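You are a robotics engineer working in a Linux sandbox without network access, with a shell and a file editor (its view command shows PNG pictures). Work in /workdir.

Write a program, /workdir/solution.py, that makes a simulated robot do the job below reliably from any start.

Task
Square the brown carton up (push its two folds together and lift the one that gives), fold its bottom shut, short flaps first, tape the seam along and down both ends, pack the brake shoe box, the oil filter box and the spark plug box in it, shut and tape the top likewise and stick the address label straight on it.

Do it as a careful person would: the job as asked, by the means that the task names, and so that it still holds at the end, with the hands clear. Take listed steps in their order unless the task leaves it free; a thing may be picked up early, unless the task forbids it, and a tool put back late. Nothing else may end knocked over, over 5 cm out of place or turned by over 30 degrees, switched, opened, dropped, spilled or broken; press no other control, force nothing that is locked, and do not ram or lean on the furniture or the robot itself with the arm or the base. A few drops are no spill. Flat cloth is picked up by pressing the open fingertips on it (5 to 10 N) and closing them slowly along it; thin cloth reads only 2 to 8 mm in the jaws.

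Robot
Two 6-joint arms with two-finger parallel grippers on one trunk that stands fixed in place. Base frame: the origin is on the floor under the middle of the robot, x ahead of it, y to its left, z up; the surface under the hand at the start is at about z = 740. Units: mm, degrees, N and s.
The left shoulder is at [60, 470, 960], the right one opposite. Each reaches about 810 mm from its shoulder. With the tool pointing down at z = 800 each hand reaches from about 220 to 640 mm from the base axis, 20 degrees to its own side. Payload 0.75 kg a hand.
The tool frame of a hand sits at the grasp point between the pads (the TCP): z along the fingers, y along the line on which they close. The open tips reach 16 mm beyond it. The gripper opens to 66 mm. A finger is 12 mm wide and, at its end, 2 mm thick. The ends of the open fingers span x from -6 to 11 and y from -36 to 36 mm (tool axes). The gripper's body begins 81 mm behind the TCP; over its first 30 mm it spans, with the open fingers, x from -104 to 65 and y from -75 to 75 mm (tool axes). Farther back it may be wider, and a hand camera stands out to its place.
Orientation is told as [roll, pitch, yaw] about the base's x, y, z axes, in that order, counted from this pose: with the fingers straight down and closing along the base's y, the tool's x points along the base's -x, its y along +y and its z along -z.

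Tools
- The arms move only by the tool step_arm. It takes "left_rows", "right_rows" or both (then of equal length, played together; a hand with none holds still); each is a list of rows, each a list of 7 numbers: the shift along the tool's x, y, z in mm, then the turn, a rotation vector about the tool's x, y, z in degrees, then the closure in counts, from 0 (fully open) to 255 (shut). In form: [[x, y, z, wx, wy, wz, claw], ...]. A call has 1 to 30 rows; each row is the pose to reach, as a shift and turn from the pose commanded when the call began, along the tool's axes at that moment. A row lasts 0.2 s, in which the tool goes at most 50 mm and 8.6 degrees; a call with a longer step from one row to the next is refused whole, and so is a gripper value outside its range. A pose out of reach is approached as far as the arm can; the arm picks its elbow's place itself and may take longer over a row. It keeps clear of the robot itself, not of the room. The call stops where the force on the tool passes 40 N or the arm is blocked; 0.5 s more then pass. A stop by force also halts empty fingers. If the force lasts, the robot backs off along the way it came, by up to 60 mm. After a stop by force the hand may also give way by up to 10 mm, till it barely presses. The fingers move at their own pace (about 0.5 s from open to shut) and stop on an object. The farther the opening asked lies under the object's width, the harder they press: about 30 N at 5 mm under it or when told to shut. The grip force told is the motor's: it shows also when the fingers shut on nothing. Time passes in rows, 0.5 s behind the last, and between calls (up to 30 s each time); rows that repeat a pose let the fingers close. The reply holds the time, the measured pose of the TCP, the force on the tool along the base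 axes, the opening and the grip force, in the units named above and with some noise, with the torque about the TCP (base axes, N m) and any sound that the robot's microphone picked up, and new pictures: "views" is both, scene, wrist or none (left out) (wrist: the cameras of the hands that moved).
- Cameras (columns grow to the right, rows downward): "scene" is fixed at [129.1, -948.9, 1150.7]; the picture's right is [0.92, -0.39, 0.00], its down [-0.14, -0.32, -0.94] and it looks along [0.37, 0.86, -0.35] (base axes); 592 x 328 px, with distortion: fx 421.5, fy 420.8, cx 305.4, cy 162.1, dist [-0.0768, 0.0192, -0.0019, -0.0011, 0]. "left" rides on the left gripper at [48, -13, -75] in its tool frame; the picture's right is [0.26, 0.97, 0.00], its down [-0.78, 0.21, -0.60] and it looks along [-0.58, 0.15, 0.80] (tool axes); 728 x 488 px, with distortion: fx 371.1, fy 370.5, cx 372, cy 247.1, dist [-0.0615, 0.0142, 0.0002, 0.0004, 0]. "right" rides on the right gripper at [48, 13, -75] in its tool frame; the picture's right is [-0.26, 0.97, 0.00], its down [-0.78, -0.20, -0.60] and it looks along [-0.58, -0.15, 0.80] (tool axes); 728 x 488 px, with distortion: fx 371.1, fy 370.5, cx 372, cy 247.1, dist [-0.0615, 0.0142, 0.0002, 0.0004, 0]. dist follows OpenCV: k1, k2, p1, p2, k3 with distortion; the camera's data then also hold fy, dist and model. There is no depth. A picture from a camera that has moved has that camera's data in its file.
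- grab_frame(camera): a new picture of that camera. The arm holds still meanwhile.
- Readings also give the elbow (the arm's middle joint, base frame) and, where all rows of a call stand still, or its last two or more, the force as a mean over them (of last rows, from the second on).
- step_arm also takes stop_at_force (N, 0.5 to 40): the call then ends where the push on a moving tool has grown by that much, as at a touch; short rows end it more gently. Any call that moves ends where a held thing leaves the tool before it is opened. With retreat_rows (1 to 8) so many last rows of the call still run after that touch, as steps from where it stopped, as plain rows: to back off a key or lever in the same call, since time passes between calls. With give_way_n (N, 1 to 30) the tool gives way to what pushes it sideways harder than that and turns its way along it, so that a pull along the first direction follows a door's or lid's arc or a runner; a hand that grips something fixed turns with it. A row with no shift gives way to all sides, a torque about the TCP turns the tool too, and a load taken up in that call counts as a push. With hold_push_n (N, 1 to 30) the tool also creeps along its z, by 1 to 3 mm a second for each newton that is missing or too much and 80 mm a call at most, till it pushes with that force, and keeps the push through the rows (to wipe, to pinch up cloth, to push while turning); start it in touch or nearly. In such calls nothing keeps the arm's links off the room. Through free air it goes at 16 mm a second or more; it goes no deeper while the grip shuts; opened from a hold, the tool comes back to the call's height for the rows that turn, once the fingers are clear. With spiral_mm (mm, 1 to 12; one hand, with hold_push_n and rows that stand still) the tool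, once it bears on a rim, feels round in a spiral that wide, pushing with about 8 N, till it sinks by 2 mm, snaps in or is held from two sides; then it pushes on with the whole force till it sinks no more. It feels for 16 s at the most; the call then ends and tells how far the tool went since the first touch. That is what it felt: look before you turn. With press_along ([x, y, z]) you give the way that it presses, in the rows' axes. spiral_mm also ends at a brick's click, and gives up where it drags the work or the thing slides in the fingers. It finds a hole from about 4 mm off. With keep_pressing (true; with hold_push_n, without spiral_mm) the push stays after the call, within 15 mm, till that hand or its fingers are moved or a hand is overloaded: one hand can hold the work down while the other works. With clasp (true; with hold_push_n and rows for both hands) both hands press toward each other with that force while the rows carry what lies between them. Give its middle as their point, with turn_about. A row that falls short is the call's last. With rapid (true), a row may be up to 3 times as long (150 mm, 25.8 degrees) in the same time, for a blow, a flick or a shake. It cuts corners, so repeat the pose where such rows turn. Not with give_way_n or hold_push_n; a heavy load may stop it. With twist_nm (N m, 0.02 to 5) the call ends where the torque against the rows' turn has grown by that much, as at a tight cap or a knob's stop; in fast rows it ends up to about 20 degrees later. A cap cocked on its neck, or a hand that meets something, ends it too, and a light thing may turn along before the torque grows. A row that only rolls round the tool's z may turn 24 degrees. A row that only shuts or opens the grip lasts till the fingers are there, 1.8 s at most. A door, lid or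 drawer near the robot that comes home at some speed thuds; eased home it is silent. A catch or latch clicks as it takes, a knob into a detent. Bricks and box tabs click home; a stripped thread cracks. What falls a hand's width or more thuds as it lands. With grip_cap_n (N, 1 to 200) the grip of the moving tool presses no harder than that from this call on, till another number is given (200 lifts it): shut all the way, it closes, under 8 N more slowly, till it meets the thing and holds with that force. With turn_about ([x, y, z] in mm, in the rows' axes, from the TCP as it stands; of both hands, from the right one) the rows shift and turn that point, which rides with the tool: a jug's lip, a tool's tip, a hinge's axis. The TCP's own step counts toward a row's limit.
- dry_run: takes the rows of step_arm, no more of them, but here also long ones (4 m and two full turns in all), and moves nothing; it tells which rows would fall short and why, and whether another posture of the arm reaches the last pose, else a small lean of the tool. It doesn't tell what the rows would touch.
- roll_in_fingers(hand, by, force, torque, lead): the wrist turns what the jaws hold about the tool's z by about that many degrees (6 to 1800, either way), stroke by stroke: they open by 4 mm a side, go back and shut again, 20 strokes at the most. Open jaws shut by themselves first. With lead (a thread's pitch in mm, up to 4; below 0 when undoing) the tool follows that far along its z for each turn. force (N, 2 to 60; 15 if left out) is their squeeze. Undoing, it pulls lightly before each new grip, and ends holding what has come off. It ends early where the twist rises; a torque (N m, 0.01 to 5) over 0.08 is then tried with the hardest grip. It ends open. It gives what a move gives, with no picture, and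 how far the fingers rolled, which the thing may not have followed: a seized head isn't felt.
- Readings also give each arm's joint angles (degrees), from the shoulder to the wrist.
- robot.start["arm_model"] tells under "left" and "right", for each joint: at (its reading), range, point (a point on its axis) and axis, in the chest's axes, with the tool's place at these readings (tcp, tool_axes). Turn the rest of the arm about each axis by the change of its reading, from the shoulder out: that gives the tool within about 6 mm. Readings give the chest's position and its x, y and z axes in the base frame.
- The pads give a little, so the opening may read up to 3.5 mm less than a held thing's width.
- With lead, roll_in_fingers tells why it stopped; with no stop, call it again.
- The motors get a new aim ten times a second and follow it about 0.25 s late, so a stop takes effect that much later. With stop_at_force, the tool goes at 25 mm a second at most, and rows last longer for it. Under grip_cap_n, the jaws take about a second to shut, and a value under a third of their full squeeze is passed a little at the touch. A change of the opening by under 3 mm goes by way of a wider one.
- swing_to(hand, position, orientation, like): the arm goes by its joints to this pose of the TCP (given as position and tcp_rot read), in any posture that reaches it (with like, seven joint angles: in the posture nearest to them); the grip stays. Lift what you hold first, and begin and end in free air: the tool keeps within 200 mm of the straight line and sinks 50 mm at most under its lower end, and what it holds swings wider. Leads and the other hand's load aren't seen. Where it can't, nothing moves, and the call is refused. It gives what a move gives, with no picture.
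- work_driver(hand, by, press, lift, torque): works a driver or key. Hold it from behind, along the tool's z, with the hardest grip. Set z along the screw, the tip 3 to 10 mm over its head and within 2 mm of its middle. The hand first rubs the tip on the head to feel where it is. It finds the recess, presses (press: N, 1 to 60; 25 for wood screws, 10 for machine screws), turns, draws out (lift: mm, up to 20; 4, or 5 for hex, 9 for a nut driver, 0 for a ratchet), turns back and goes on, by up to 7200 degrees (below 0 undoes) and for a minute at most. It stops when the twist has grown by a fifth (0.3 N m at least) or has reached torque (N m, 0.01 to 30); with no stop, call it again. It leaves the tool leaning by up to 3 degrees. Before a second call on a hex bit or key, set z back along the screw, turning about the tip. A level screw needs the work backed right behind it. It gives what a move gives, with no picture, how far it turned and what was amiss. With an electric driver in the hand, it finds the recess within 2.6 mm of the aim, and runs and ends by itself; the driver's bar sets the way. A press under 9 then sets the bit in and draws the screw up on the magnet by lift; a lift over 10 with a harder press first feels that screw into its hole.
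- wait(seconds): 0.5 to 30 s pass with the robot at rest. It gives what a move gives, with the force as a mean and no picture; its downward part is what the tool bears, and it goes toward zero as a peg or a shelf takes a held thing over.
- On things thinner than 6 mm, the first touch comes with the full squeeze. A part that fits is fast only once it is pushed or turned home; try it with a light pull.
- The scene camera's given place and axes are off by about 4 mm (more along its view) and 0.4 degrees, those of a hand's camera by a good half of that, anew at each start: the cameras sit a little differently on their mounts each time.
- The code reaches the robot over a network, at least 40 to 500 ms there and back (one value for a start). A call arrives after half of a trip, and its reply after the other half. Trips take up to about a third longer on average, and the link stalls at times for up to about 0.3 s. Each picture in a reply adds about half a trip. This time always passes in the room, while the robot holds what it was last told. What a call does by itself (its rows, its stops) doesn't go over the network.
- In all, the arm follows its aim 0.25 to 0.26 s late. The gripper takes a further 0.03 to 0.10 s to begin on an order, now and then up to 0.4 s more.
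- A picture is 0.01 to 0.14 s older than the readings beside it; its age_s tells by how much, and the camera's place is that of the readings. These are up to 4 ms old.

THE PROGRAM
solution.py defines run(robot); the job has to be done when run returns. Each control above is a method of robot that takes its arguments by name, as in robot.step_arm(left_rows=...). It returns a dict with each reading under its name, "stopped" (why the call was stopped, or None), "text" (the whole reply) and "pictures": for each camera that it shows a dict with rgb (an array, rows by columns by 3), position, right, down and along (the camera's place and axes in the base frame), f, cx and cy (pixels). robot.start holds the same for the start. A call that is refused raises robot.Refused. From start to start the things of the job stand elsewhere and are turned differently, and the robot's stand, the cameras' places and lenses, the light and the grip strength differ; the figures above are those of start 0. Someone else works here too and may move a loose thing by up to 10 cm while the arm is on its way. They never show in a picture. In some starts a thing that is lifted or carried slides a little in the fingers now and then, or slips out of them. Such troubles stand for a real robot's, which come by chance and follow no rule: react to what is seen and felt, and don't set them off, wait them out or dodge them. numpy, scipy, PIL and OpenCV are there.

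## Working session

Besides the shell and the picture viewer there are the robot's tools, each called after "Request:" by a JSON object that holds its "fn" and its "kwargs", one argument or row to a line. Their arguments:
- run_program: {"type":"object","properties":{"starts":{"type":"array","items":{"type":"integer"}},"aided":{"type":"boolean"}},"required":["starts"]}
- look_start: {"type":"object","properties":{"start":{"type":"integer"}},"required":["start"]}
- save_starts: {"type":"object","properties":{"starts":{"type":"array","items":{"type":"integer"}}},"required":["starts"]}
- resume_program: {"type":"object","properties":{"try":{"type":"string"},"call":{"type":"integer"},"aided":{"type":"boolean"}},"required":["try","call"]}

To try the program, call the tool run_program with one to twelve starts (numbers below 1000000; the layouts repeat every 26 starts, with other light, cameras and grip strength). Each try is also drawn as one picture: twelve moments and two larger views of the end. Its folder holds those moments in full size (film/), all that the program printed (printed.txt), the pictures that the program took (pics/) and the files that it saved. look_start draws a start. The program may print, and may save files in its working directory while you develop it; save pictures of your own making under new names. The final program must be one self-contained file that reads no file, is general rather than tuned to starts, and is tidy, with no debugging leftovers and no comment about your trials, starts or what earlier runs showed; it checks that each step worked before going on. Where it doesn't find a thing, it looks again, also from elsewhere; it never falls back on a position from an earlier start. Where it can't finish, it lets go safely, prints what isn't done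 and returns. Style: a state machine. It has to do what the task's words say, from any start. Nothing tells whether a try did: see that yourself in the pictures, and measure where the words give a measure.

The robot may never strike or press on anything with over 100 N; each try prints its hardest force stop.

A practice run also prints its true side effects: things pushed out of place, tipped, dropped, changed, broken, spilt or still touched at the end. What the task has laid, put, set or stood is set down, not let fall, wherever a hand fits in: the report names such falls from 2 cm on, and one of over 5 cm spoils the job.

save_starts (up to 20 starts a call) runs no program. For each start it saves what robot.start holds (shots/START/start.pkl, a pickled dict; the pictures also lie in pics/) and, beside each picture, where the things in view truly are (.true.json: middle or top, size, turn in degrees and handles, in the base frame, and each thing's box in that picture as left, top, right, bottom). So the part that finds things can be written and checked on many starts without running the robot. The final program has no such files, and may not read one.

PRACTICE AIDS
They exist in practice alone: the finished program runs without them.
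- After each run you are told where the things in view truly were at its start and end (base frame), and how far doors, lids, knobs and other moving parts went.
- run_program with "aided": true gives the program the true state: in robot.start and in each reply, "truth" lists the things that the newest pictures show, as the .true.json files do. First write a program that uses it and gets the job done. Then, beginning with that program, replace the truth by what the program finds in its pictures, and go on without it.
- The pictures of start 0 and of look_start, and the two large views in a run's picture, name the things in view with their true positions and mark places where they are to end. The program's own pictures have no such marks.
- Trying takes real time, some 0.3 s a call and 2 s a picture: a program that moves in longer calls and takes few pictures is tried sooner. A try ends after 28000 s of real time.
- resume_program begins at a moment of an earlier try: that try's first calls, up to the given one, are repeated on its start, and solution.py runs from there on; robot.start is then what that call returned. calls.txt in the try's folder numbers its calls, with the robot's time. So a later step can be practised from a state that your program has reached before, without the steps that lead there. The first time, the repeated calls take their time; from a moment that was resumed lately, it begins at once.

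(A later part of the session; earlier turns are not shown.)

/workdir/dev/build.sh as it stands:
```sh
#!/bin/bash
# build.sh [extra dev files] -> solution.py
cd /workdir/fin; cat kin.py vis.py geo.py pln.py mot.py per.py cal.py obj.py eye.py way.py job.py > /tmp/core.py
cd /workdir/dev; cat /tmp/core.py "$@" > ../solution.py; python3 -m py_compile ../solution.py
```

```bash
cd /workdir/dev; mkdir -p /tmp/dj; timeout 500 python3 dry2.py 11 1; ./build.sh wrap.py
```

```text
1  (bl)(sl) square[drag 390,-235,-109][drag 390,-150,-93] stand[to 400,-90,-107] F turn[slide 420,-90,85] flip[to 420,30,80] spread pack(bl)<34,5,90> pack(ol)<-28,15,180> pack(sl)<24,0,90> pack fold_sh[slide 400,-110,73] fold_lo tape turn[slide 420,-90,-95] take_la[slide 420,-170,-100] stick_l press_l finish OK | calls 371 pics 112 sim 1251 cpu 97
11  (bl)(sl) square[drag 390,-110,-93] stand[to 400,-90,-107] F turn[slide 400,-90,73] flip[to 400,10,80] spread pack(bl)<34,5,90> pack(ol)<-28,15,0> pack(sl)<24,0,90> pack fold_sh[slide 400,-110,73] fold_lo tape turn[slide 400,-90,-107] take_la stick_l press_l finish OK | calls 353 pics 104 sim 1194 cpu 107
```

```bash
cd /workdir/dev; NP=1 nohup timeout 3000 nice python3 dry2.py 0 2 3 4 5 6 7 8 9 10 12 13 14 15 16 17 18 19 20 21 22 23 24 25 > /tmp/dry_all.txt 2>&1 &
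```

```text
(no output)
```

Request:
{"fn": "run_program", "kwargs": {
  "starts": [27,39,26,36],
  "aided": true
}}

```text
start 27: the program ran to its end; ended at 450 s after 207 calls; force stops 0; side effects: none; picture: runs/061_start27/film.png
truly, at the start (base frame, mm): brown carton middle [496.0, -253.0, 742.0], turned -109.0 degrees; brake shoe box middle [485.0, 39.0, 757.0], turned 107.0 degrees; brown carton inside top [454.0, -238.0, 818.0], turned -109.0 degrees; oil filter box middle [580.0, 181.0, 760.0], turned 10.0 degrees; spark plug box middle [405.0, -64.0, 752.0], turned 8.0 degrees; address label middle [585.0, -22.0, 815.0], turned -96.0 degrees; brown carton back wall middle [446.0, -394.0, 751.0], turned to 178.0 degrees (shut 90.0, open 0.0); brown carton back bottom flap middle [362.0, -365.0, 751.0], turned to 0.0 degrees (shut 90.0, open 0.0); brown carton back top flap middle [530.0, -424.0, 751.0], turned to 0.0 degrees (shut 90.0, open 0.0); brown carton front bottom flap middle [412.0, -223.0, 742.0], turned to 0.0 degrees (shut 90.0, open 0.0); brown carton left wall middle [507.0, -220.0, 748.0], turned to 2.0 degrees (shut 90.0, open 0.0); brown carton left bottom flap middle [427.0, -191.0, 748.0], turned to 0.0 degrees (shut 90.0, open 0.0); brown carton front top flap middle [580.0, -282.0, 742.0], turned to 0.0 degrees (shut 90.0, open 0.0); brown carton left top flap middle [588.0, -248.0, 748.0], turned to 0.0 degrees (shut 90.0, open 0.0); red tape gun middle [513.0, -665.0, 769.0], turned 18.0 degrees; label feeder middle [611.0, -24.0, 777.0], turned -96.0 degrees
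truly, at the end (base frame, mm): brown carton middle [393.0, -98.0, 742.0], turned -94.0 degrees; brake shoe box middle [390.0, 287.0, 757.0], turned 0.0 degrees; brown carton inside top [348.0, -95.0, 818.0], turned -94.0 degrees; oil filter box middle [580.0, 181.0, 760.0], turned 10.0 degrees; spark plug box middle [547.0, 285.0, 752.0], turned -1.0 degrees; address label middle [585.0, -22.0, 815.0], turned -96.0 degrees; brown carton right wall middle [381.0, -283.0, 744.0], turned to 2.0 degrees (shut 90.0, open 0.0); brown carton back wall middle [383.0, -248.0, 751.0], turned to 178.0 degrees (shut 90.0, open 0.0); brown carton back bottom flap middle [294.0, -242.0, 751.0], turned to 0.0 degrees (shut 90.0, open 0.0); brown carton right top flap middle [465.0, -288.0, 744.0], turned to 0.0 degrees (shut 90.0, open 0.0); red tape gun middle [513.0, -665.0, 769.0], turned 18.0 degrees; brown carton back top flap middle [471.0, -254.0, 751.0], turned to 0.0 degrees (shut 90.0, open 0.0)
truly, parts that move: brown carton back wall turns from 90 (shut) to 0 (open) degrees: 178 at the start, 178 to 178 on the way, 178 at the end; brown carton back bottom flap turns from 90 (shut) to 0 (open) degrees: 0 at the start, 0 to 0 on the way, 0 at the end; brown carton back top flap turns from 90 (shut) to 0 (open) degrees: 0 at the start, 0 to 0 on the way, 0 at the end; brown carton front bottom flap turns from 90 (shut) to 0 (open) degrees: 0 at the start, 0 to 0.2 on the way, 0.2 at the end; brown carton left wall turns from 90 (shut) to 0 (open) degrees: 2 at the start, 2 to 2 on the way, 2 at the end; brown carton left bottom flap turns from 90 (shut) to 0 (open) degrees: 0 at the start, 0 to 0 on the way, 0 at the end; brown carton front top flap turns from 90 (shut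) to 0 (open) degrees: 0 at the start, 0 to 0.1 on the way, 0.1 at the end; brown carton left top flap turns from 90 (shut) to 0 (open) degrees: 0 at the start, 0 to 0 on the way, 0 at the end
square: the brake shoe box has been moved
square: the arms find no way to do it
square: the arms find no way to do it
Not done: squaring the carton up, shutting and taping the bottom, packing the brake shoe box, packing the oil filter box, packing the spark plug box, shutting and taping the top, sticking the label on straight

start 39: the program ran to its end; ended at 576 s after 258 calls; force stops 0; side effects: none; picture: runs/061_start39/film.png
truly, at the start (base frame, mm): brake shoe box middle [358.0, 152.0, 757.0], turned -7.0 degrees; brown carton inside top [216.0, -184.0, 818.0], turned -74.0 degrees; oil filter box middle [288.0, 294.0, 760.0], turned 88.0 degrees; spark plug box middle [385.0, 19.0, 752.0], turned 100.0 degrees; address label middle [474.0, 61.0, 815.0], turned -94.0 degrees; label feeder middle [500.0, 59.0, 777.0], turned -94.0 degrees; brown carton back top flap middle [385.0, -291.0, 751.0], turned to 0.0 degrees (shut 90.0, open 0.0); brown carton back wall middle [300.0, -315.0, 751.0], turned to 178.0 degrees (shut 90.0, open 0.0); brown carton front top flap middle [344.0, -147.0, 742.0], turned to 0.0 degrees (shut 90.0, open 0.0); brown carton left top flap middle [331.0, -114.0, 748.0], turned to 0.0 degrees (shut 90.0, open 0.0); brown carton left wall middle [249.0, -138.0, 748.0], turned to 2.0 degrees (shut 90.0, open 0.0); brown carton back bottom flap middle [215.0, -340.0, 751.0], turned to 0.0 degrees (shut 90.0, open 0.0); brown carton front bottom flap middle [173.0, -196.0, 742.0], turned to 0.0 degrees (shut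 90.0, open 0.0); brown carton left bottom flap middle [167.0, -161.0, 748.0], turned to 0.0 degrees (shut 90.0, open 0.0); leaflet middle [706.0, -226.0, 873.0], turned -91.0 degrees; red tape gun middle [436.0, -565.0, 769.0], turned -8.0 degrees
truly, at the end (base frame, mm): brown carton middle [339.0, -142.0, 742.0], turned -93.0 degrees; brake shoe box middle [413.0, 288.0, 757.0], turned 89.0 degrees; brown carton inside top [295.0, -139.0, 818.0], turned -93.0 degrees; oil filter box middle [288.0, 294.0, 760.0], turned 88.0 degrees; spark plug box middle [313.0, 189.0, 752.0], turned 30.0 degrees; address label middle [474.0, 61.0, 815.0], turned -94.0 degrees; red tape gun middle [436.0, -565.0, 769.0], turned -8.0 degrees; brown carton right wall middle [328.0, -327.0, 744.0], turned to 2.0 degrees (shut 90.0, open 0.0); brown carton right top flap middle [413.0, -331.0, 744.0], turned to 0.0 degrees (shut 90.0, open 0.0); brown carton back wall middle [331.0, -291.0, 751.0], turned to 178.0 degrees (shut 90.0, open 0.0); brown carton back top flap middle [419.0, -297.0, 751.0], turned to 0.0 degrees (shut 90.0, open 0.0); brown carton back bottom flap middle [242.0, -286.0, 751.0], turned to 0.0 degrees (shut 90.0, open 0.0); brown carton front top flap middle [428.0, -147.0, 742.0], turned to 0.1 degrees (shut 90.0, open 0.0)
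truly, parts that move: brown carton back top flap turns from 90 (shut) to 0 (open) degrees: 0 at the start, 0 to 0 on the way, 0 at the end; brown carton back wall turns from 90 (shut) to 0 (open) degrees: 178 at the start, 178 to 178 on the way, 178 at the end; brown carton front top flap turns from 90 (shut) to 0 (open) degrees: 0 at the start, 0 to 0.1 on the way, 0.1 at the end; brown carton left top flap turns from 90 (shut) to 0 (open) degrees: 0 at the start, 0 to 0 on the way, 0 at the end; brown carton left wall turns from 90 (shut) to 0 (open) degrees: 2 at the start, 2 to 2 on the way, 2 at the end; brown carton back bottom flap turns from 90 (shut) to 0 (open) degrees: 0 at the start, 0 to 0 on the way, 0 at the end; brown carton front bottom flap turns from 90 (shut) to 0 (open) degrees: 0 at the start, 0 to 0.1 on the way, 0.1 at the end; brown carton left bottom flap turns from 90 (shut) to 0 (open) degrees: 0 at the start, 0 to 0 on the way, 0 at the end
square: the arms find no way to do it
square: the arms find no way to do it
square: the arms find no way to do it
Not done: squaring the carton up, shutting and taping the bottom, packing the brake shoe box, packing the oil filter box, packing the spark plug box, shutting and taping the top, sticking the label on straight

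start 26: the program ran to its end; ended at 1076 s after 427 calls; force stops 0; side effects: none; picture: runs/061_start26/film.png
truly, at the start (base frame, mm): brown carton middle [451.0, -229.0, 742.0], turned -75.0 degrees; brake shoe box middle [408.0, 72.0, 757.0], turned 19.0 degrees; brown carton inside top [408.0, -240.0, 818.0], turned -75.0 degrees; oil filter box middle [293.0, -15.0, 760.0], turned 180.0 degrees; spark plug box middle [275.0, 156.0, 752.0], turned 144.0 degrees; address label middle [529.0, 9.0, 815.0], turned -81.0 degrees; brown carton back bottom flap middle [403.0, -397.0, 751.0], turned to 0.0 degrees (shut 90.0, open 0.0); brown carton right bottom flap middle [416.0, -430.0, 744.0], turned to -0.0 degrees (shut 90.0, open 0.0); brown carton back wall middle [489.0, -374.0, 751.0], turned to 178.0 degrees (shut 90.0, open 0.0); brown carton right wall middle [498.0, -408.0, 744.0], turned to 2.0 degrees (shut 90.0, open 0.0); brown carton back top flap middle [575.0, -352.0, 751.0], turned to 0.0 degrees (shut 90.0, open 0.0); brown carton front bottom flap middle [365.0, -252.0, 742.0], turned to 0.0 degrees (shut 90.0, open 0.0); brown carton right top flap middle [580.0, -387.0, 744.0], turned to -0.0 degrees (shut 90.0, open 0.0); brown carton left bottom flap middle [360.0, -217.0, 748.0], turned to 0.0 degrees (shut 90.0, open 0.0); brown carton left wall middle [442.0, -195.0, 748.0], turned to 2.0 degrees (shut 90.0, open 0.0); red tape gun middle [441.0, -646.0, 769.0], turned 34.0 degrees
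truly, at the end (base frame, mm): brown carton middle [269.0, 19.0, 792.0], turned 80.0 degrees; brake shoe box middle [342.0, 43.0, 764.0], turned -8.0 degrees; brown carton inside top [345.0, 6.0, 748.0], turned 80.0 degrees; oil filter box middle [347.0, -18.0, 766.0], turned 82.0 degrees; spark plug box middle [252.0, 270.0, 752.0], turned 90.0 degrees; address label middle [529.0, 9.0, 815.0], turned -81.0 degrees; red tape gun middle [491.0, -667.0, 769.0], turned 23.0 degrees; brown carton right top flap middle [364.0, 119.0, 878.0], turned to -0.0 degrees (shut 90.0, open 0.0); brown carton left top flap middle [326.0, -101.0, 878.0], turned to 0.0 degrees (shut 90.0, open 0.0); brown carton right wall middle [364.0, 119.0, 793.0], turned to 87.4 degrees (shut 90.0, open 0.0); brown carton left wall middle [326.0, -101.0, 793.0], turned to 87.4 degrees (shut 90.0, open 0.0)
truly, parts that move: brown carton back bottom flap turns from 90 (shut) to 0 (open) degrees: 0 at the start, -1.5 to 90.3 on the way, 89.8 at the end; brown carton right bottom flap turns from 90 (shut) to 0 (open) degrees: -0 at the start, -0 to 159.8 on the way, 89.7 at the end; brown carton back wall turns from 90 (shut) to 0 (open) degrees: 178 at the start, 45 to 178 on the way, 92.6 at the end; brown carton right wall turns from 90 (shut) to 0 (open) degrees: 2 at the start, 2 to 135 on the way, 87.4 at the end; brown carton back top flap turns from 90 (shut) to 0 (open) degrees: 0 at the start, -72.6 to 5.8 on the way, -36.1 at the end; brown carton front bottom flap turns from 90 (shut) to 0 (open) degrees: 0 at the start, -1.5 to 90.3 on the way, 90 at the end; brown carton right top flap turns from 90 (shut) to 0 (open) degrees: -0 at the start, -0 to -0 on the way, -0 at the end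; brown carton left bottom flap turns from 90 (shut) to 0 (open) degrees: 0 at the start, 0 to 161.5 on the way, 89.7 at the end
pack: a pose was out of reach
pack: a pose was out of reach
pack: a pose was out of reach
Not done: packing the spark plug box, shutting and taping the top, sticking the label on straight

start 36: the program ran to its end; ended at 1595 s after 586 calls; force stops 0; side effects: none; picture: runs/061_start36/film.png
truly, at the start (base frame, mm): brown carton middle [266.0, -115.0, 742.0], turned -84.0 degrees; brake shoe box middle [324.0, 99.0, 757.0], turned -40.0 degrees; brown carton inside top [222.0, -120.0, 818.0], turned -84.0 degrees; oil filter box middle [389.0, 241.0, 760.0], turned 60.0 degrees; spark plug box middle [309.0, 276.0, 752.0], turned 103.0 degrees; address label middle [520.0, 83.0, 815.0], turned -90.0 degrees; brown carton back top flap middle [370.0, -255.0, 751.0], turned to 0.0 degrees (shut 90.0, open 0.0); brown carton front top flap middle [355.0, -106.0, 742.0], turned to 0.0 degrees (shut 90.0, open 0.0); brown carton back wall middle [282.0, -264.0, 751.0], turned to 178.0 degrees (shut 90.0, open 0.0); brown carton left top flap middle [347.0, -72.0, 748.0], turned to 0.0 degrees (shut 90.0, open 0.0); brown carton left wall middle [263.0, -80.0, 748.0], turned to 2.0 degrees (shut 90.0, open 0.0); brown carton back bottom flap middle [193.0, -273.0, 751.0], turned to 0.0 degrees (shut 90.0, open 0.0); brown carton front bottom flap middle [178.0, -124.0, 742.0], turned to 0.0 degrees (shut 90.0, open 0.0); brown carton left bottom flap middle [178.0, -89.0, 748.0], turned to 0.0 degrees (shut 90.0, open 0.0); leaflet middle [656.0, -281.0, 873.0], turned -96.0 degrees; red tape gun middle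 [352.0, -496.0, 769.0], turned 22.0 degrees
truly, at the end (base frame, mm): brown carton middle [468.0, -138.0, 792.0], turned -105.0 degrees; address label middle [367.0, -101.0, 846.0], turned 160.0 degrees; red tape gun middle [346.0, -507.0, 769.0], turned 22.0 degrees; brown carton right top flap middle [374.0, -190.0, 839.0], turned to 89.8 degrees (shut 90.0, open 0.0); brown carton right wall middle [364.0, -227.0, 792.0], turned to 89.1 degrees (shut 90.0, open 0.0); brown carton front top flap middle [431.0, -128.0, 843.0], turned to 90.0 degrees (shut 90.0, open 0.0); brown carton back top flap middle [355.0, -110.0, 843.0], turned to 90.1 degrees (shut 90.0, open 0.0); leaflet middle [657.0, -281.0, 873.0], turned -96.0 degrees; brown carton back wall middle [318.0, -101.0, 792.0], turned to 90.9 degrees (shut 90.0, open 0.0)
truly, parts that move: brown carton back top flap turns from 90 (shut) to 0 (open) degrees: 0 at the start, -76.9 to 90.3 on the way, 90.1 at the end; brown carton front top flap turns from 90 (shut) to 0 (open) degrees: 0 at the start, -79.1 to 90.3 on the way, 90 at the end; brown carton back wall turns from 90 (shut) to 0 (open) degrees: 178 at the start, 45 to 178 on the way, 90.9 at the end; brown carton left top flap turns from 90 (shut) to 0 (open) degrees: 0 at the start, 0 to 158.2 on the way, 89.8 at the end; brown carton left wall turns from 90 (shut) to 0 (open) degrees: 2 at the start, 2 to 135 on the way, 89.1 at the end; brown carton back bottom flap turns from 90 (shut) to 0 (open) degrees: 0 at the start, -1.4 to 90.3 on the way, 90 at the end; brown carton front bottom flap turns from 90 (shut) to 0 (open) degrees: 0 at the start, -3.8 to 90.3 on the way, 90 at the end; brown carton left bottom flap turns from 90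 (shut) to 0 (open) degrees: 0 at the start, 0 to 163.6 on the way, 89.7 at the end
square: the oil filter box has been moved
finish: the tape gun is not at its place
The carton is packed, taped and labelled.
```

```bash
cat /tmp/dry_all.txt | cut -c1-330; cd /workdir/runs; for r in 061_start27 061_start39; do echo $r; cut -c1-230 $r/out.txt | tail -40; done
```

```text
0  (bl)(ol)(sl) square[drag 350,-230,-75][drag 350,-230,-87] stand[to 340,-150,-107] F turn[slide 360,-170,73] flip[to 340,10,80] spread pack(bl)<-34,-5,90> pack(ol)<28,-15,0> pack(sl)<-24,0,90> pack fold_sh[slide 340,-150,73] fold_lo tape turn[slide 360,-170,-107] take_la[slide 380,-190,-100] stick_l press_l finish OK | calls 3
2  (ol)(sl) square[drag 350,-190,-87] stand[to 346,-115,-87] F turn[slide 400,-110,73] flip[to 330,-170,90] spread[slide 300,-10,80] pack(bl)<34,5,90> pack(ol)<-28,0,90> pack(sl)<24,0,90> pack F turn[slide 400,-110,-107] take_la stick_l press_l finish OK | calls 353 pics 104 sim 1202 cpu 108
3  (sl) square stand[to 380,-90,-107] F turn[slide 400,-90,73] flip[to 370,-110,90] spread[slide 380,-10,70] pack(bl)<34,5,90> pack(ol)<-28,0,90> pack(sl)<24,0,90> pack F turn[slide 400,-110,-107] take_la stick_l press_l finish OK | calls 328 pics 100 sim 1113 cpu 130
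4  (ol)(sl) square[drag 350,-190,-93] stand[to 400,-110,-107] F turn[slide 400,-110,73] flip[to 320,10,80] spread pack(bl)<34,5,90> pack(ol)<-28,15,0> pack(sl)<24,15,90> pack F turn[slide 380,-110,-107] take_la stick_l press_l finish OK | calls 344 pics 100 sim 1171 cpu 82
5  (bl)(sl) square[drag 370,-170,-87] stand[to 380,-90,-107] F turn[slide 380,-110,73] flip[to 320,-10,80] spread pack(bl)<-34,-5,90> pack(ol)<28,-15,0> pack(sl)<-24,0,90> pack F turn[slide 380,-110,-107] take_la stick_l press_l finish OK | calls 338 pics 100 sim 1146 cpu 106
6  (bl)(sl) square[drag 410,-170,-87] stand[to 440,-70,-107] F turn[slide 440,-70,73] flip[to 420,30,80] spread pack(bl)<34,5,90> pack(ol)<-28,15,0> pack(sl)<24,0,90> pack fold_sh[slide 420,-110,73] fold_lo tape turn[slide 440,-110,-107] take_la stick_l press_l finish OK | calls 345 pics 104 sim 1163 cpu 103
7  (bl)(sl) square[drag 350,-110,-93] stand[to 380,-90,-107] F turn[slide 400,-90,73] flip[to 330,-110,90]<26s> spread[slide 380,10,80] pack(bl)<-34,-5,90> pack(ol)<28,0,90> pack(sl)<-24,-15,90> pack fold_sh[slide 400,-110,73] fold_lo tape turn[slide 400,-90,-107] take_la stick_l press_l finish OK | calls 357 pics 108 sim 1222 c
8  (bl)(sl) square[drag 370,-70,-93] stand[to 400,-90,-107] F turn[slide 400,-90,73] flip[to 400,30,80] spread pack(bl)<-34,-5,90> pack(ol)<28,0,180> pack(sl)<-24,-15,90> pack fold_sh[slide 400,-110,73] fold_lo tape turn[slide 400,-90,-107] take_la stick_l press_l finish OK | calls 351 pics 104 sim 1187 cpu 100
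9  (sl) square[drag 410,-170,-87] stand[to 440,-70,-107] F turn[slide 440,-70,73] flip[to 420,30,80] spread pack(bl)<34,-5,90> pack(ol)<-28,0,90> pack(sl)<24,0,90> pack fold_sh[slide 420,-110,73] fold_lo tape turn[slide 440,-110,-107] take_la stick_l press_l finish OK | calls 337 pics 104 sim 1146 cpu 97
10  (bl) square[drag 350,-170,-99] stand[to 380,-110,-107] F turn[slide 380,-110,73] flip[to 320,10,80] spread pack(bl)<-34,-5,90> pack(ol)<28,-15,180> pack(sl)<-24,-0,90> pack F turn[slide 380,-130,-107] take_la stick_l press_l finish OK | calls 328 pics 100 sim 1122 cpu 86
12  (sl) square[drag 330,-170,-93] stand[to 334,-95,-93] F turn[slide 400,-90,73] flip[to 330,-110,90]<25s> spread[slide 360,-10,80] pack(bl)<34,5,90> pack(ol)<-28,15,0> pack(sl)<22,-5,90> pack fold_sh[slide 380,-90,73] fold_lo tape turn[slide 400,-90,-107] take_la stick_l press_l finish OK | calls 343 pics 108 sim 1172 cpu 145
13  (bl)(sr) square[drag 330,-210,-87] stand[to 360,-130,-107] F turn[slide 380,-150,73] flip[to 300,-10,80] spread pack(bl)<-34,-5,90> pack(ol)<28,0,90> pack(sl)<-24,-15,90> pack F turn[slide 360,-150,-107] take_la stick_l press_l finish OK | calls 347 pics 100 sim 1192 cpu 88
14  (bl)(ol) square stand[to 380,-90,-107] F turn[slide 380,-110,73] flip[to 360,-10,80] spread pack(bl)<34,5,90> pack(ol)<-28,0,90> pack(sl)<24,15,90> pack fold_sh[slide 360,-110,73] fold_lo tape turn[slide 380,-90,-101] take_la stick_l press_l finish OK | calls 336 pics 100 sim 1131 cpu 90
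15  (bl)(sl) square stand[to 440,-70,-107] F turn[slide 440,-70,73] flip[to 420,30,80] spread pack(bl)<34,5,90> pack(ol)<-28,15,0> pack(sl)<24,0,90> pack fold_sh[slide 420,-110,73] fold_lo tape turn[slide 440,-110,-107] take_la stick_l press_l finish OK | calls 336 pics 100 sim 1144 cpu 92
16  (bl)(ol)(sl) square[drag 350,-150,-87] stand[to 380,-90,-107] F turn[slide 400,-90,73] flip[to 360,30,90] spread pack(bl)<-34,-5,90> pack(ol)<28,0,90> pack(sl)<-24,0,90> pack F turn[slide 380,-90,-107] take_la stick_l press_l finish OK | calls 350 pics 100 sim 1157 cpu 94
17  (bl)(sl) square[drag 350,-210,-87]<28s> stand[to 340,-130,-107] F turn[slide 380,-150,73] flip[to 300,-10,80] spread pack(bl)<-34,-5,90> pack(ol)<28,0,90> pack(sl)<-24,0,90> pack F turn[slide 360,-150,-107] take_la stick_l press_l finish OK | calls 345 pics 100 sim 1186 cpu 148
18  (ol)(sl) square[drag 390,-130,-93] stand[to 400,-90,-107] F turn[slide 400,-90,73] flip[to 380,10,80] spread pack(bl)<-34,-5,90> pack(ol)<28,0,0> pack(sl)<-24,-15,90> pack fold_sh[slide 400,-110,73] fold_lo tape turn[slide 400,-90,-107] take_la[slide 400,-130,-100] stick_l press_l finish OK | calls 355 pics 108 sim 1180 cpu 
19  (sl) square[drag 350,-90,-93] stand[to 380,-90,-107] F turn[slide 400,-90,73] flip[to 330,-110,90]<35s> spread[slide 380,-10,70] pack(bl)<34,5,90> pack(ol)<-28,0,90> pack(sl)<24,-0,90> pack F turn[slide 400,-110,-107] take_la stick_l press_l finish OK | calls 336 pics 104 sim 1132 cpu 136
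20  (bl)(ol) square[drag 390,-170,-93] stand[to 400,-90,-107] F turn[slide 400,-90,73] flip[to 380,10,80] spread pack(bl)<-34,-5,90> pack(ol)<28,0,90> pack(sl)<-24,0,90> pack fold_sh[slide 400,-110,73] fold_lo tape turn[slide 400,-90,-107] take_la stick_l press_l finish OK | calls 348 pics 104 sim 1168 cpu 98
21  (bl)(ol)(sl) square[drag 370,-190,-87] stand[to 380,-130,-107] F turn[slide 380,-110,79] flip[to 380,-10,70] spread pack(bl)<34,5,90> pack(ol)<-28,15,180> pack(sl)<24,0,90> pack F turn[slide 380,-130,-101] take_la[slide 400,-210,-100] stick_l press_l finish OK | calls 359 pics 104 sim 1200 cpu 94
22  (ol)(sl) square[drag 410,-170,-87] stand[to 440,-70,-107] F turn[slide 440,-70,73] flip[to 420,30,80] spread pack(bl)<34,5,90> pack(ol)<-28,15,0> pack(sl)<24,0,90> pack fold_sh[slide 440,-150,73] fold_lo tape turn[slide 440,-90,-107] take_la stick_l press_l finish OK | calls 352 pics 104 sim 1188 cpu 102
23  (ol)(sl) square[drag 350,-290,-87] stand[to 380,-150,-107] F turn[slide 380,-150,73] flip[to 360,30,80] spread pack(bl)<-34,-5,90> pack(ol)<28,-15,0> pack(sl)<-24,0,90> pack fold_sh[slide 380,-150,73] fold_lo tape turn[slide 380,-150,-107] take_la stick_l press_l finish OK | calls 348 pics 104 sim 1183 cpu 108
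24  (bl)(ol)(sl) square stand[to 380,-110,-107] F turn[slide 380,-110,73] flip[to 340,10,80] spread pack(bl)<-34,-5,90> pack(ol)<28,-15,0> pack(sl)<-24,0,90> pack fold_sh[slide 360,-130,73] fold_lo tape turn[slide 380,-130,-107] take_la stick_l press_l finish OK | calls 353 pics 100 sim 1193 cpu 84
25  (bl)(sl) square[drag 350,-190,-93] stand[to 380,-90,-107] F turn[slide 400,-110,73] flip[to 320,-10,80] spread pack(bl)<34,5,90> pack(ol)<-28,0,90> pack(sl)<24,0,90> pack F turn[slide 380,-110,-107] take_la stick_l press_l finish OK | calls 344 pics 100 sim 1162 cpu 77
061_start27
#0 t0 cpu1 == survey
   (474,-321,-109) back[ 3.7  2.1 -0.3] front[ 3.3  2.6 -0.5] bb 0/0 fb 0 tape [ 517. -663.][4.  2.2 0.1] label[615. -22.][4.4 1.7 0. ] brake[489.  42.][3.8 2.6 0.1] oil f[583. 183.][3.4 2.1 0.7] spark[408. -62.][ 3.1  1.9 -0.3] l
#31 t74 cpu24 == make_room
  #33 sight brake[488.  42.][ 3.1  3.1 -0.2] 
  #47 sight brake[392. 290.][ 1.7  2.8 -0. ] 
  #49 sight spark[407. -61.][ 2.5  3.  -0.4] 
  #66 sight spark[550. 289.][2.6 3.7 0.5] 
#66 t163 cpu26 == square
  #68 STRAYED [391.7 289.8] [393.8 313.2]
  #68 TROUBLE the brake shoe box has been moved square:2150>drag_flat:2192>approach:1832
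  #77 fit_carton r0.0 0.73 n377 moved [0.3 5. ] -0 (475,-316,-109) back[ 3.8  7.2 -0.3] front[ 3.7  7.5 -0.5] lb 0/0 fb 0/0 shear 2/2 rb 0/-0 bb 0/0
#77 t186 cpu30 == square
  #89 fit_carton r0.0 0.78 n422 moved [ 2.9 -0.1] 0 (393,-243,-109) back[ 2.3  4.  -0.3] front[ 3.4  3.6 -0.5] lb 0/0 fb 0/0 rb 0/-0 shear 2/2 bb 0/0
  #102 fit_carton r0.0 0.98 n498 moved [ 4.5 -6. ] 0 (394,-176,-93) back[ 4.9  2.1 -0.3] front[ 6.1  1.8 -0.5] lb 0/0 bb 0/0 shear 2/2 fb 0/0
  #115 fit_carton r0.0 0.98 n493 moved [3.2 0.1] -0 (393,-170,-93) back[ 4.7  2.3 -0.3] front[ 5.6  1.9 -0.5] lb 0/0 bb 0/0 shear 2/2 fb 0/0
  #128 fit_carton r0.0 0.97 n491 moved [3.1 0.2] -0 (393,-170,-93) back[ 4.8  2.4 -0.3] front[ 5.4  2.  -0.5] lb 0/0 bb 0/0 shear 2/2 fb 0/0
  #128 TROUBLE the arms find no way to do it square:2153>approach:1823>begin:1773>need:1731
  #138 fit_carton r0.0 0.96 n499 moved [ 0.3 -0.1] 0 (393,-170,-93) back[ 5.6  2.3 -0.3] front[ 5.3  2.  -0.5] lb 0/0 shear 2/2 bb 0/0 fb 0/0
#138 t309 cpu46 == square
  #151 fit_carton r0.0 0.94 n461 moved [ 3.3 -0.8] -0 (393,-171,-93) back[ 5.3  2.4 -0.3] front[ 5.4  2.1 -0.5] bb 0/0 lb 0/0 shear 2/2 fb 0/0
  #164 fit_carton r0.0 0.95 n457 moved [2.5 0.3] -1 (393,-170,-94) back[ 4.9  2.5 -0.3] front[ 5.1  2.1 -0.5] bb 0/0 lb 0/0 shear 2/2 fb 0/0
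  #177 fit_carton r0.0 0.96 n466 moved [ 2.9 -0.1] 0 (393,-170,-93) back[ 5.1  2.1 -0.3] front[ 4.7  1.8 -0.5] bb 0/0 lb 0/0 shear 2/2 fb 0/0
  #190 fit_carton r0.0 0.95 n453 moved [ 2.9 -0.9] -1 (393,-171,-94) back[ 4.9  2.3 -0.3] front[ 5.   1.9 -0.5] bb 0/0 lb 0/0 shear 2/2 fb 0/0
  #190 TROUBLE the arms find no way to do it square:2153>approach:1823>begin:1773>need:1731
  #200 fit_carton r0.0 0.96 n475 moved [-0.3 -0.6] 0 (393,-171,-94) back[ 4.7  1.7 -0.3] front[ 4.5  1.3 -0.5] lb 0/0 shear 2/2 bb 0/0 fb 0/0
#207 t450 cpu61 END
061_start39
#0 t0 cpu1 == survey
   (277,-242,-74) front[-2.8  0.7 -0.5] back[-2.2  0.7 -0.3] bb 0/0 fb 0/ tape [ 435. -564.][-1.2  1.1  0.5] label[499.  61.][-1.   1.7 -0.5] brake[355. 153.][-2.6  1.2 -0.2] oil f[286. 295.][-2.5  0.9  0.1] spark[382.  21.][-2.9 
#31 t68 cpu24 == make_room
  #33 sight brake[355. 154.][-2.9  2.2 -0.1] 
  #47 sight brake[410. 290.][-3.4  1.6 -0.3] 
  #49 sight spark[382.  19.][-3.   0.2  0.2] 
  #63 sight spark[310. 190.][-3.4  0.6 -0.4] 
#63 t148 cpu26 == square
  #78 fit_carton r0.0 0.97 n457 moved [ 1.  -3.3] 0 (331,-213,-93) back[-1.5  0.8 -0.3] front[-1.6  0.5 -0.5] rb 0/0 lb 0/0 bb 0/0 shear 2/2 fb 0/0
  #91 fit_carton r0.0 0.97 n461 moved [ 2.7 -3. ] -0 (333,-213,-93) back[-1.5  1.2 -0.3] front[-2.1  0.8 -0.5] rb 0/0 lb 0/0 bb 0/0 shear 2/2 fb 0/0
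  #104 fit_carton r0.0 0.97 n455 moved [ 2.  -2.7] 0 (332,-213,-93) back[-1.7  1.4 -0.3] front[-2.2  1.2 -0.5] rb 0/0 lb 0/0 bb 0/0 shear 2/2 fb 0/0
  #117 fit_carton r0.0 0.96 n455 moved [ 2.5 -1.5] 0 (332,-211,-93) back[-1.2  1.7 -0.3] front[-1.8  1.4 -0.5] rb 0/0 lb 0/0 bb 0/0 shear 2/2 fb 0/0
  #117 TROUBLE the arms find no way to do it square:2153>approach:1823>begin:1773>need:1731
  #127 fit_carton r0.0 0.97 n460 moved [-0.4 -0.2] 0 (332,-212,-93) back[-1.6  1.5 -0.3] front[-2.3  1.2 -0.5] rb 0/0 lb 0/0 bb 0/0 shear 2/2 fb 0/0
#127 t296 cpu71 == square
  #140 fit_carton r0.0 0.97 n456 moved [ 2.4 -1.6] 0 (332,-212,-93) back[-1.3  1.6 -0.3] front[-1.8  1.3 -0.5] rb 0/0 lb 0/0 bb 0/0 shear 2/2 fb 0/0
  #153 fit_carton r0.0 0.97 n453 moved [ 2.  -1.1] 0 (332,-211,-93) back[-1.9  1.  -0.3] front[-2.1  0.7 -0.5] rb 0/0 lb 0/0 bb 0/0 shear 2/2 fb 0/0
  #166 fit_carton r0.0 0.97 n456 moved [ 2.6 -1.5] -0 (333,-211,-93) back[-1.4  1.6 -0.3] front[-1.5  1.4 -0.5] rb 0/0 lb 0/0 bb 0/0 shear 2/2 fb 0/0
  #179 fit_carton r0.0 0.96 n453 moved [ 2.7 -2.6] -0 (333,-213,-93) back[-1.4  1.5 -0.3] front[-2.1  1.2 -0.5] rb 0/0 lb 0/0 bb 0/0 shear 2/2 fb 0/0
  #179 TROUBLE the arms find no way to do it square:2153>approach:1823>begin:1773>need:1731
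  #189 fit_carton r0.0 0.96 n461 moved [-0.  -0.2] -0 (333,-213,-93) back[-1.5  1.4 -0.3] front[-2.1  1.  -0.5] rb 0/0 lb 0/0 bb 0/0 shear 2/2 fb 0/0
#189 t423 cpu110 == square
  #202 fit_carton r0.0 0.97 n461 moved [ 3.  -4.2] 0 (333,-214,-93) back[-1.9  1.  -0.3] front[-2.2  1.7 -0.5] rb 0/0 lb 0/0 bb 0/0 shear 2/2 fb 0/0
  #215 fit_carton r0.0 0.96 n463 moved [ 3.5 -5.4] -0 (334,-215,-93) back[-1.6  0.8 -0.3] front[-2.3  1.5 -0.5] rb 0/0 lb 0/0 bb 0/0 shear 2/2 fb 0/0
  #228 fit_carton r0.0 0.97 n456 moved [ 2.6 -2.5] 0 (333,-213,-93) back[-2.2  1.6 -0.3] front[-1.7  1.3 -0.5] rb 0/0 lb 0/0 bb 0/0 shear 2/2 fb 0/0
  #241 fit_carton r0.0 0.96 n459 moved [ 3.2 -5.3] -0 (333,-215,-93) back[-2.2  0.8 -0.3] front[-1.4  1.5 -0.5] rb 0/0 lb 0/0 bb 0/0 shear 2/2 fb 0/0
  #241 TROUBLE the arms find no way to do it square:2153>approach:1823>begin:1773>need:1731
  #251 fit_carton r0.0 0.97 n466 moved [-0.2  0.1] 0 (333,-215,-93) back[-2.3  1.  -0.3] front[-1.7  1.6 -0.5] rb 0/0 lb 0/0 bb 0/0 shear 2/2 fb 0/0
#258 t576 cpu155 END
```

```bash
cd /workdir/runs; echo; cut -c1-230 061_start26/out.txt | tail -32; echo;  grep -E '==|TROUBLE|STOP|CRASH|STRAYED|label|sight' 061_start36/out.txt | cut -c1-200
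```

```text
  #279 hold [-104.     1.8   15.1  103.4    6.4] 0.56 n122 [ 7.  -0.7  1.6]
  #282 hold [-104.8    0.4   21.4  100.3   -3.8] 0.59 n164 [ 5.6 -2.3  0.7]
  #289 hold [-104.4    1.1   21.9   99.3   -7.7] 0.55 n148 [ 5.3 -2.2  1.5]
  #300 hold [-106.1   -0.    20.7  104.7   -1.7] 0.75 n221 [ 9.8  1.2 -0.5]
  #306 sight tape [ 449. -644.][-42.2  23.1  10.9] NONE
#309 t770 cpu101 == check_tape
  #314 fit_carton r0.0 0.79 n515 moved [ 2.7 -2.3] -2 (376,-175,70) back[5.5 1.5 0.8] front[5.5 0.9 0.8] bb 44/90 rb 90/90 fb 53/90 lb 90/90 shear 87/87
  #314 fit_carton r0.0 0.85 n535 moved [ 2.6 -1.6] -2 (376,-175,70) back[5.5 2.3 0.8] front[5.4 1.4 0.8] bb 90/90 rb 90/90 fb 90/90 lb 90/90 shear 87/87
  #314 fit_carton r0.0 0.65 n366 moved [ 1.2 -1.5] -1 (375,-175,71) back[3.7 1.5 0.8] front[4.3 2.4 0.8] bb 12/90 rb 90/90 fb 22/90 lb 90/90 shear 87/87
#314 t780 cpu103 == flip
  #328 fit_carton r0.0 0.91 n456 moved [ 6.5 -1.2] 1 (346,9,81) back[ 2.1  3.  -0.7] front[ 0.9 -1.3  0.3] lt 0/0 rt 0/-0 ft 0/1 shear 87/87 bt -1/-1
#328 t841 cpu116 == spread
  #338 fit_carton r0.0 0.84 n419 moved [1.5 3.8] -0 (348,13,81) back[ 3.4  4.2 -0.7] front[2.5 3.1 0.3] lt -7/0 rt -5/-0 ft -40/-39 shear 88/87 bt -32/-36
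#338 t874 cpu121 == pack
  #340 sight brake[365. 268.][-3.1  3.2  0.9] 
  #355 sight brake[342.  43.][0.5 0.3 1.1] 
#355 t914 cpu124 == pack
  #357 sight oil f[528. 269.][-2.4  3.4  0.4] 
  #373 sight oil f[348. -15.][ 1.3  2.9 -0.1] 
#373 t963 cpu130 == pack
  #375 sight spark[250. 274.][-1.9  4.2  0.5] 
  #377 TROUBLE a pose was out of reach pack:2367>move_box:1985>move:664>send:691
  #388 fit_carton r0.0 0.79 n417 moved [-1.2 -0.6] 0 (347,12,81) back[ 2.1  3.  -0.7] front[1.5 3.1 0.3] lt -4/0 rt -3/-0 ft -38/-39 shear 88/87 bt -32/-36
#388 t992 cpu133 == pack
  #390 sight spark[250. 273.][-1.8  3.5  0.4] 
  #392 TROUBLE a pose was out of reach pack:2367>move_box:1985>move:664>send:691
  #403 fit_carton r0.0 0.82 n431 moved [0.9 0.4] 0 (348,12,81) back[ 3.1  3.8 -0.7] front[2.3 3.1 0.3] lt -2/0 rt -2/-0 ft -39/-39 shear 88/87 bt -33/-36
#403 t1024 cpu136 == pack
  #405 sight spark[250. 274.][-2.   3.8  0.4] 
  #409 TROUBLE a pose was out of reach pack:2367>move_box:1985>move:664>send:691
  #420 fit_carton r0.0 0.79 n417 moved [-0.5 -0.6] -0 (347,12,81) back[ 2.4  2.6 -0.7] front[1.8 3.  0.3] lt -5/0 rt -3/-0 ft -38/-39 shear 88/87 bt -32/-36
#427 t1076 cpu140 END

#0 t0 cpu1 == survey
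   (276,-192,-84) back[ 1.7 -3.  -0.3] front[ 2.8 -2.8 -0.5] bb 0/0 shear tape [ 355. -500.][ 2.8 -3.5  0.3] label[550.  80.][ 3.8 -2.9 -0.2] brake[326.  96.][ 2.2 -2.7 -0.7] oil f[392. 240.][ 3.  -1.
#31 t75 cpu24 == make_room
  #33 sight brake[328.  97.][ 4.  -2.4 -0.4] 
  #47 sight brake[454. 352.][ 4.8 -1.4 -0.4] 
#47 t127 cpu25 == square
  #50 STRAYED [392.  239.8] [402.7 162.2]
  #50 TROUBLE the oil filter box has been moved square:2150>drag_flat:2192>approach:1832
  #60 sight oil f[405. 163.][ 4.7 -2.4 -0.7] 
  #76 sight oil f[430. 229.][ 4.6 -1.4  0.1] 
#76 t179 cpu30 == square
#107 t267 cpu36 == stand
#121 t316 cpu45 == fold_short
  #126 STOP stopped in row 5 (right hand): the held thing left the tool; the commanded pose is now the measured one in <lambda>:2622>fold_short:2235>move:664>call2:2562
#135 t349 cpu49 == fold_long
#145 t378 cpu52 == tape
  #147 sight tape [ 354. -500.][ 2.  -3.8  0.6] 
  #192 sight tape [ 346. -512.][ 0.3 -3.7 -0.3] 
#192 t497 cpu63 == check_tape
#197 t508 cpu64 == turn
#222 t593 cpu76 == turn
#222 t593 cpu76 == tape
  #227 sight tape [ 347. -512.][ 1.1 -4.2  0.2] 
  #268 sight tape [ 355. -500.][-48.2  20.5  17.3] NONE
#274 t723 cpu86 == check_tape
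#279 t732 cpu88 == flip
#293 t798 cpu103 == spread
#303 t831 cpu109 == pack
  #305 sight brake[455. 352.][ 5.6 -1.3 -0.5] 
  #316 sight brake[342.  21.][ 3.4 -4.1  0.6] 
#316 t867 cpu111 == pack
  #318 sight oil f[432. 228.][ 6.6 -2.3  0.6] 
  #335 sight oil f[346. -33.][ 5.  -3.3  0.3] 
#335 t912 cpu117 == pack
  #337 sight spark[314. 273.][ 4.9 -3.4  0.1] 
  #354 sight spark[349.  11.][-2.1 -4.7 -0.9] 
#354 t956 cpu121 == pack
#354 t956 cpu121 == fold_short
#378 t1032 cpu135 == fold_long
#388 t1066 cpu139 == tape
  #391 sight tape [ 404. -524.][ 0.8 -3.6  0.6] 
  #437 sight tape [ 341. -511.][ 0.4 -3.9  0.7] 
#437 t1193 cpu151 == check_tape
#442 t1202 cpu153 == turn
#468 t1295 cpu164 == turn
#468 t1295 cpu164 == tape
  #473 sight tape [ 342. -510.][ 1.3 -3.1  0.8] 
  #516 sight tape [ 355. -500.][-70.2   6.5  16.3] NONE
#521 t1423 cpu174 == check_tape
#526 t1432 cpu175 == take_label
  #539 label 0.00 n0 shift [0. 0.] 0.0
#539 t1463 cpu177 == stick_label
#550 t1501 cpu178 == press_label
  #563 label 0.61 n140 shift [14.6  1.6] -6.2
#563 t1541 cpu182 == finish
  #565 sight tape [ 427. -509.][ 2.1 -2.9  0.9] 
  #584 sight tape [ 346. -511.][ 0.2 -3.9  0.2] 
#584 t1588 cpu185 == finish
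```

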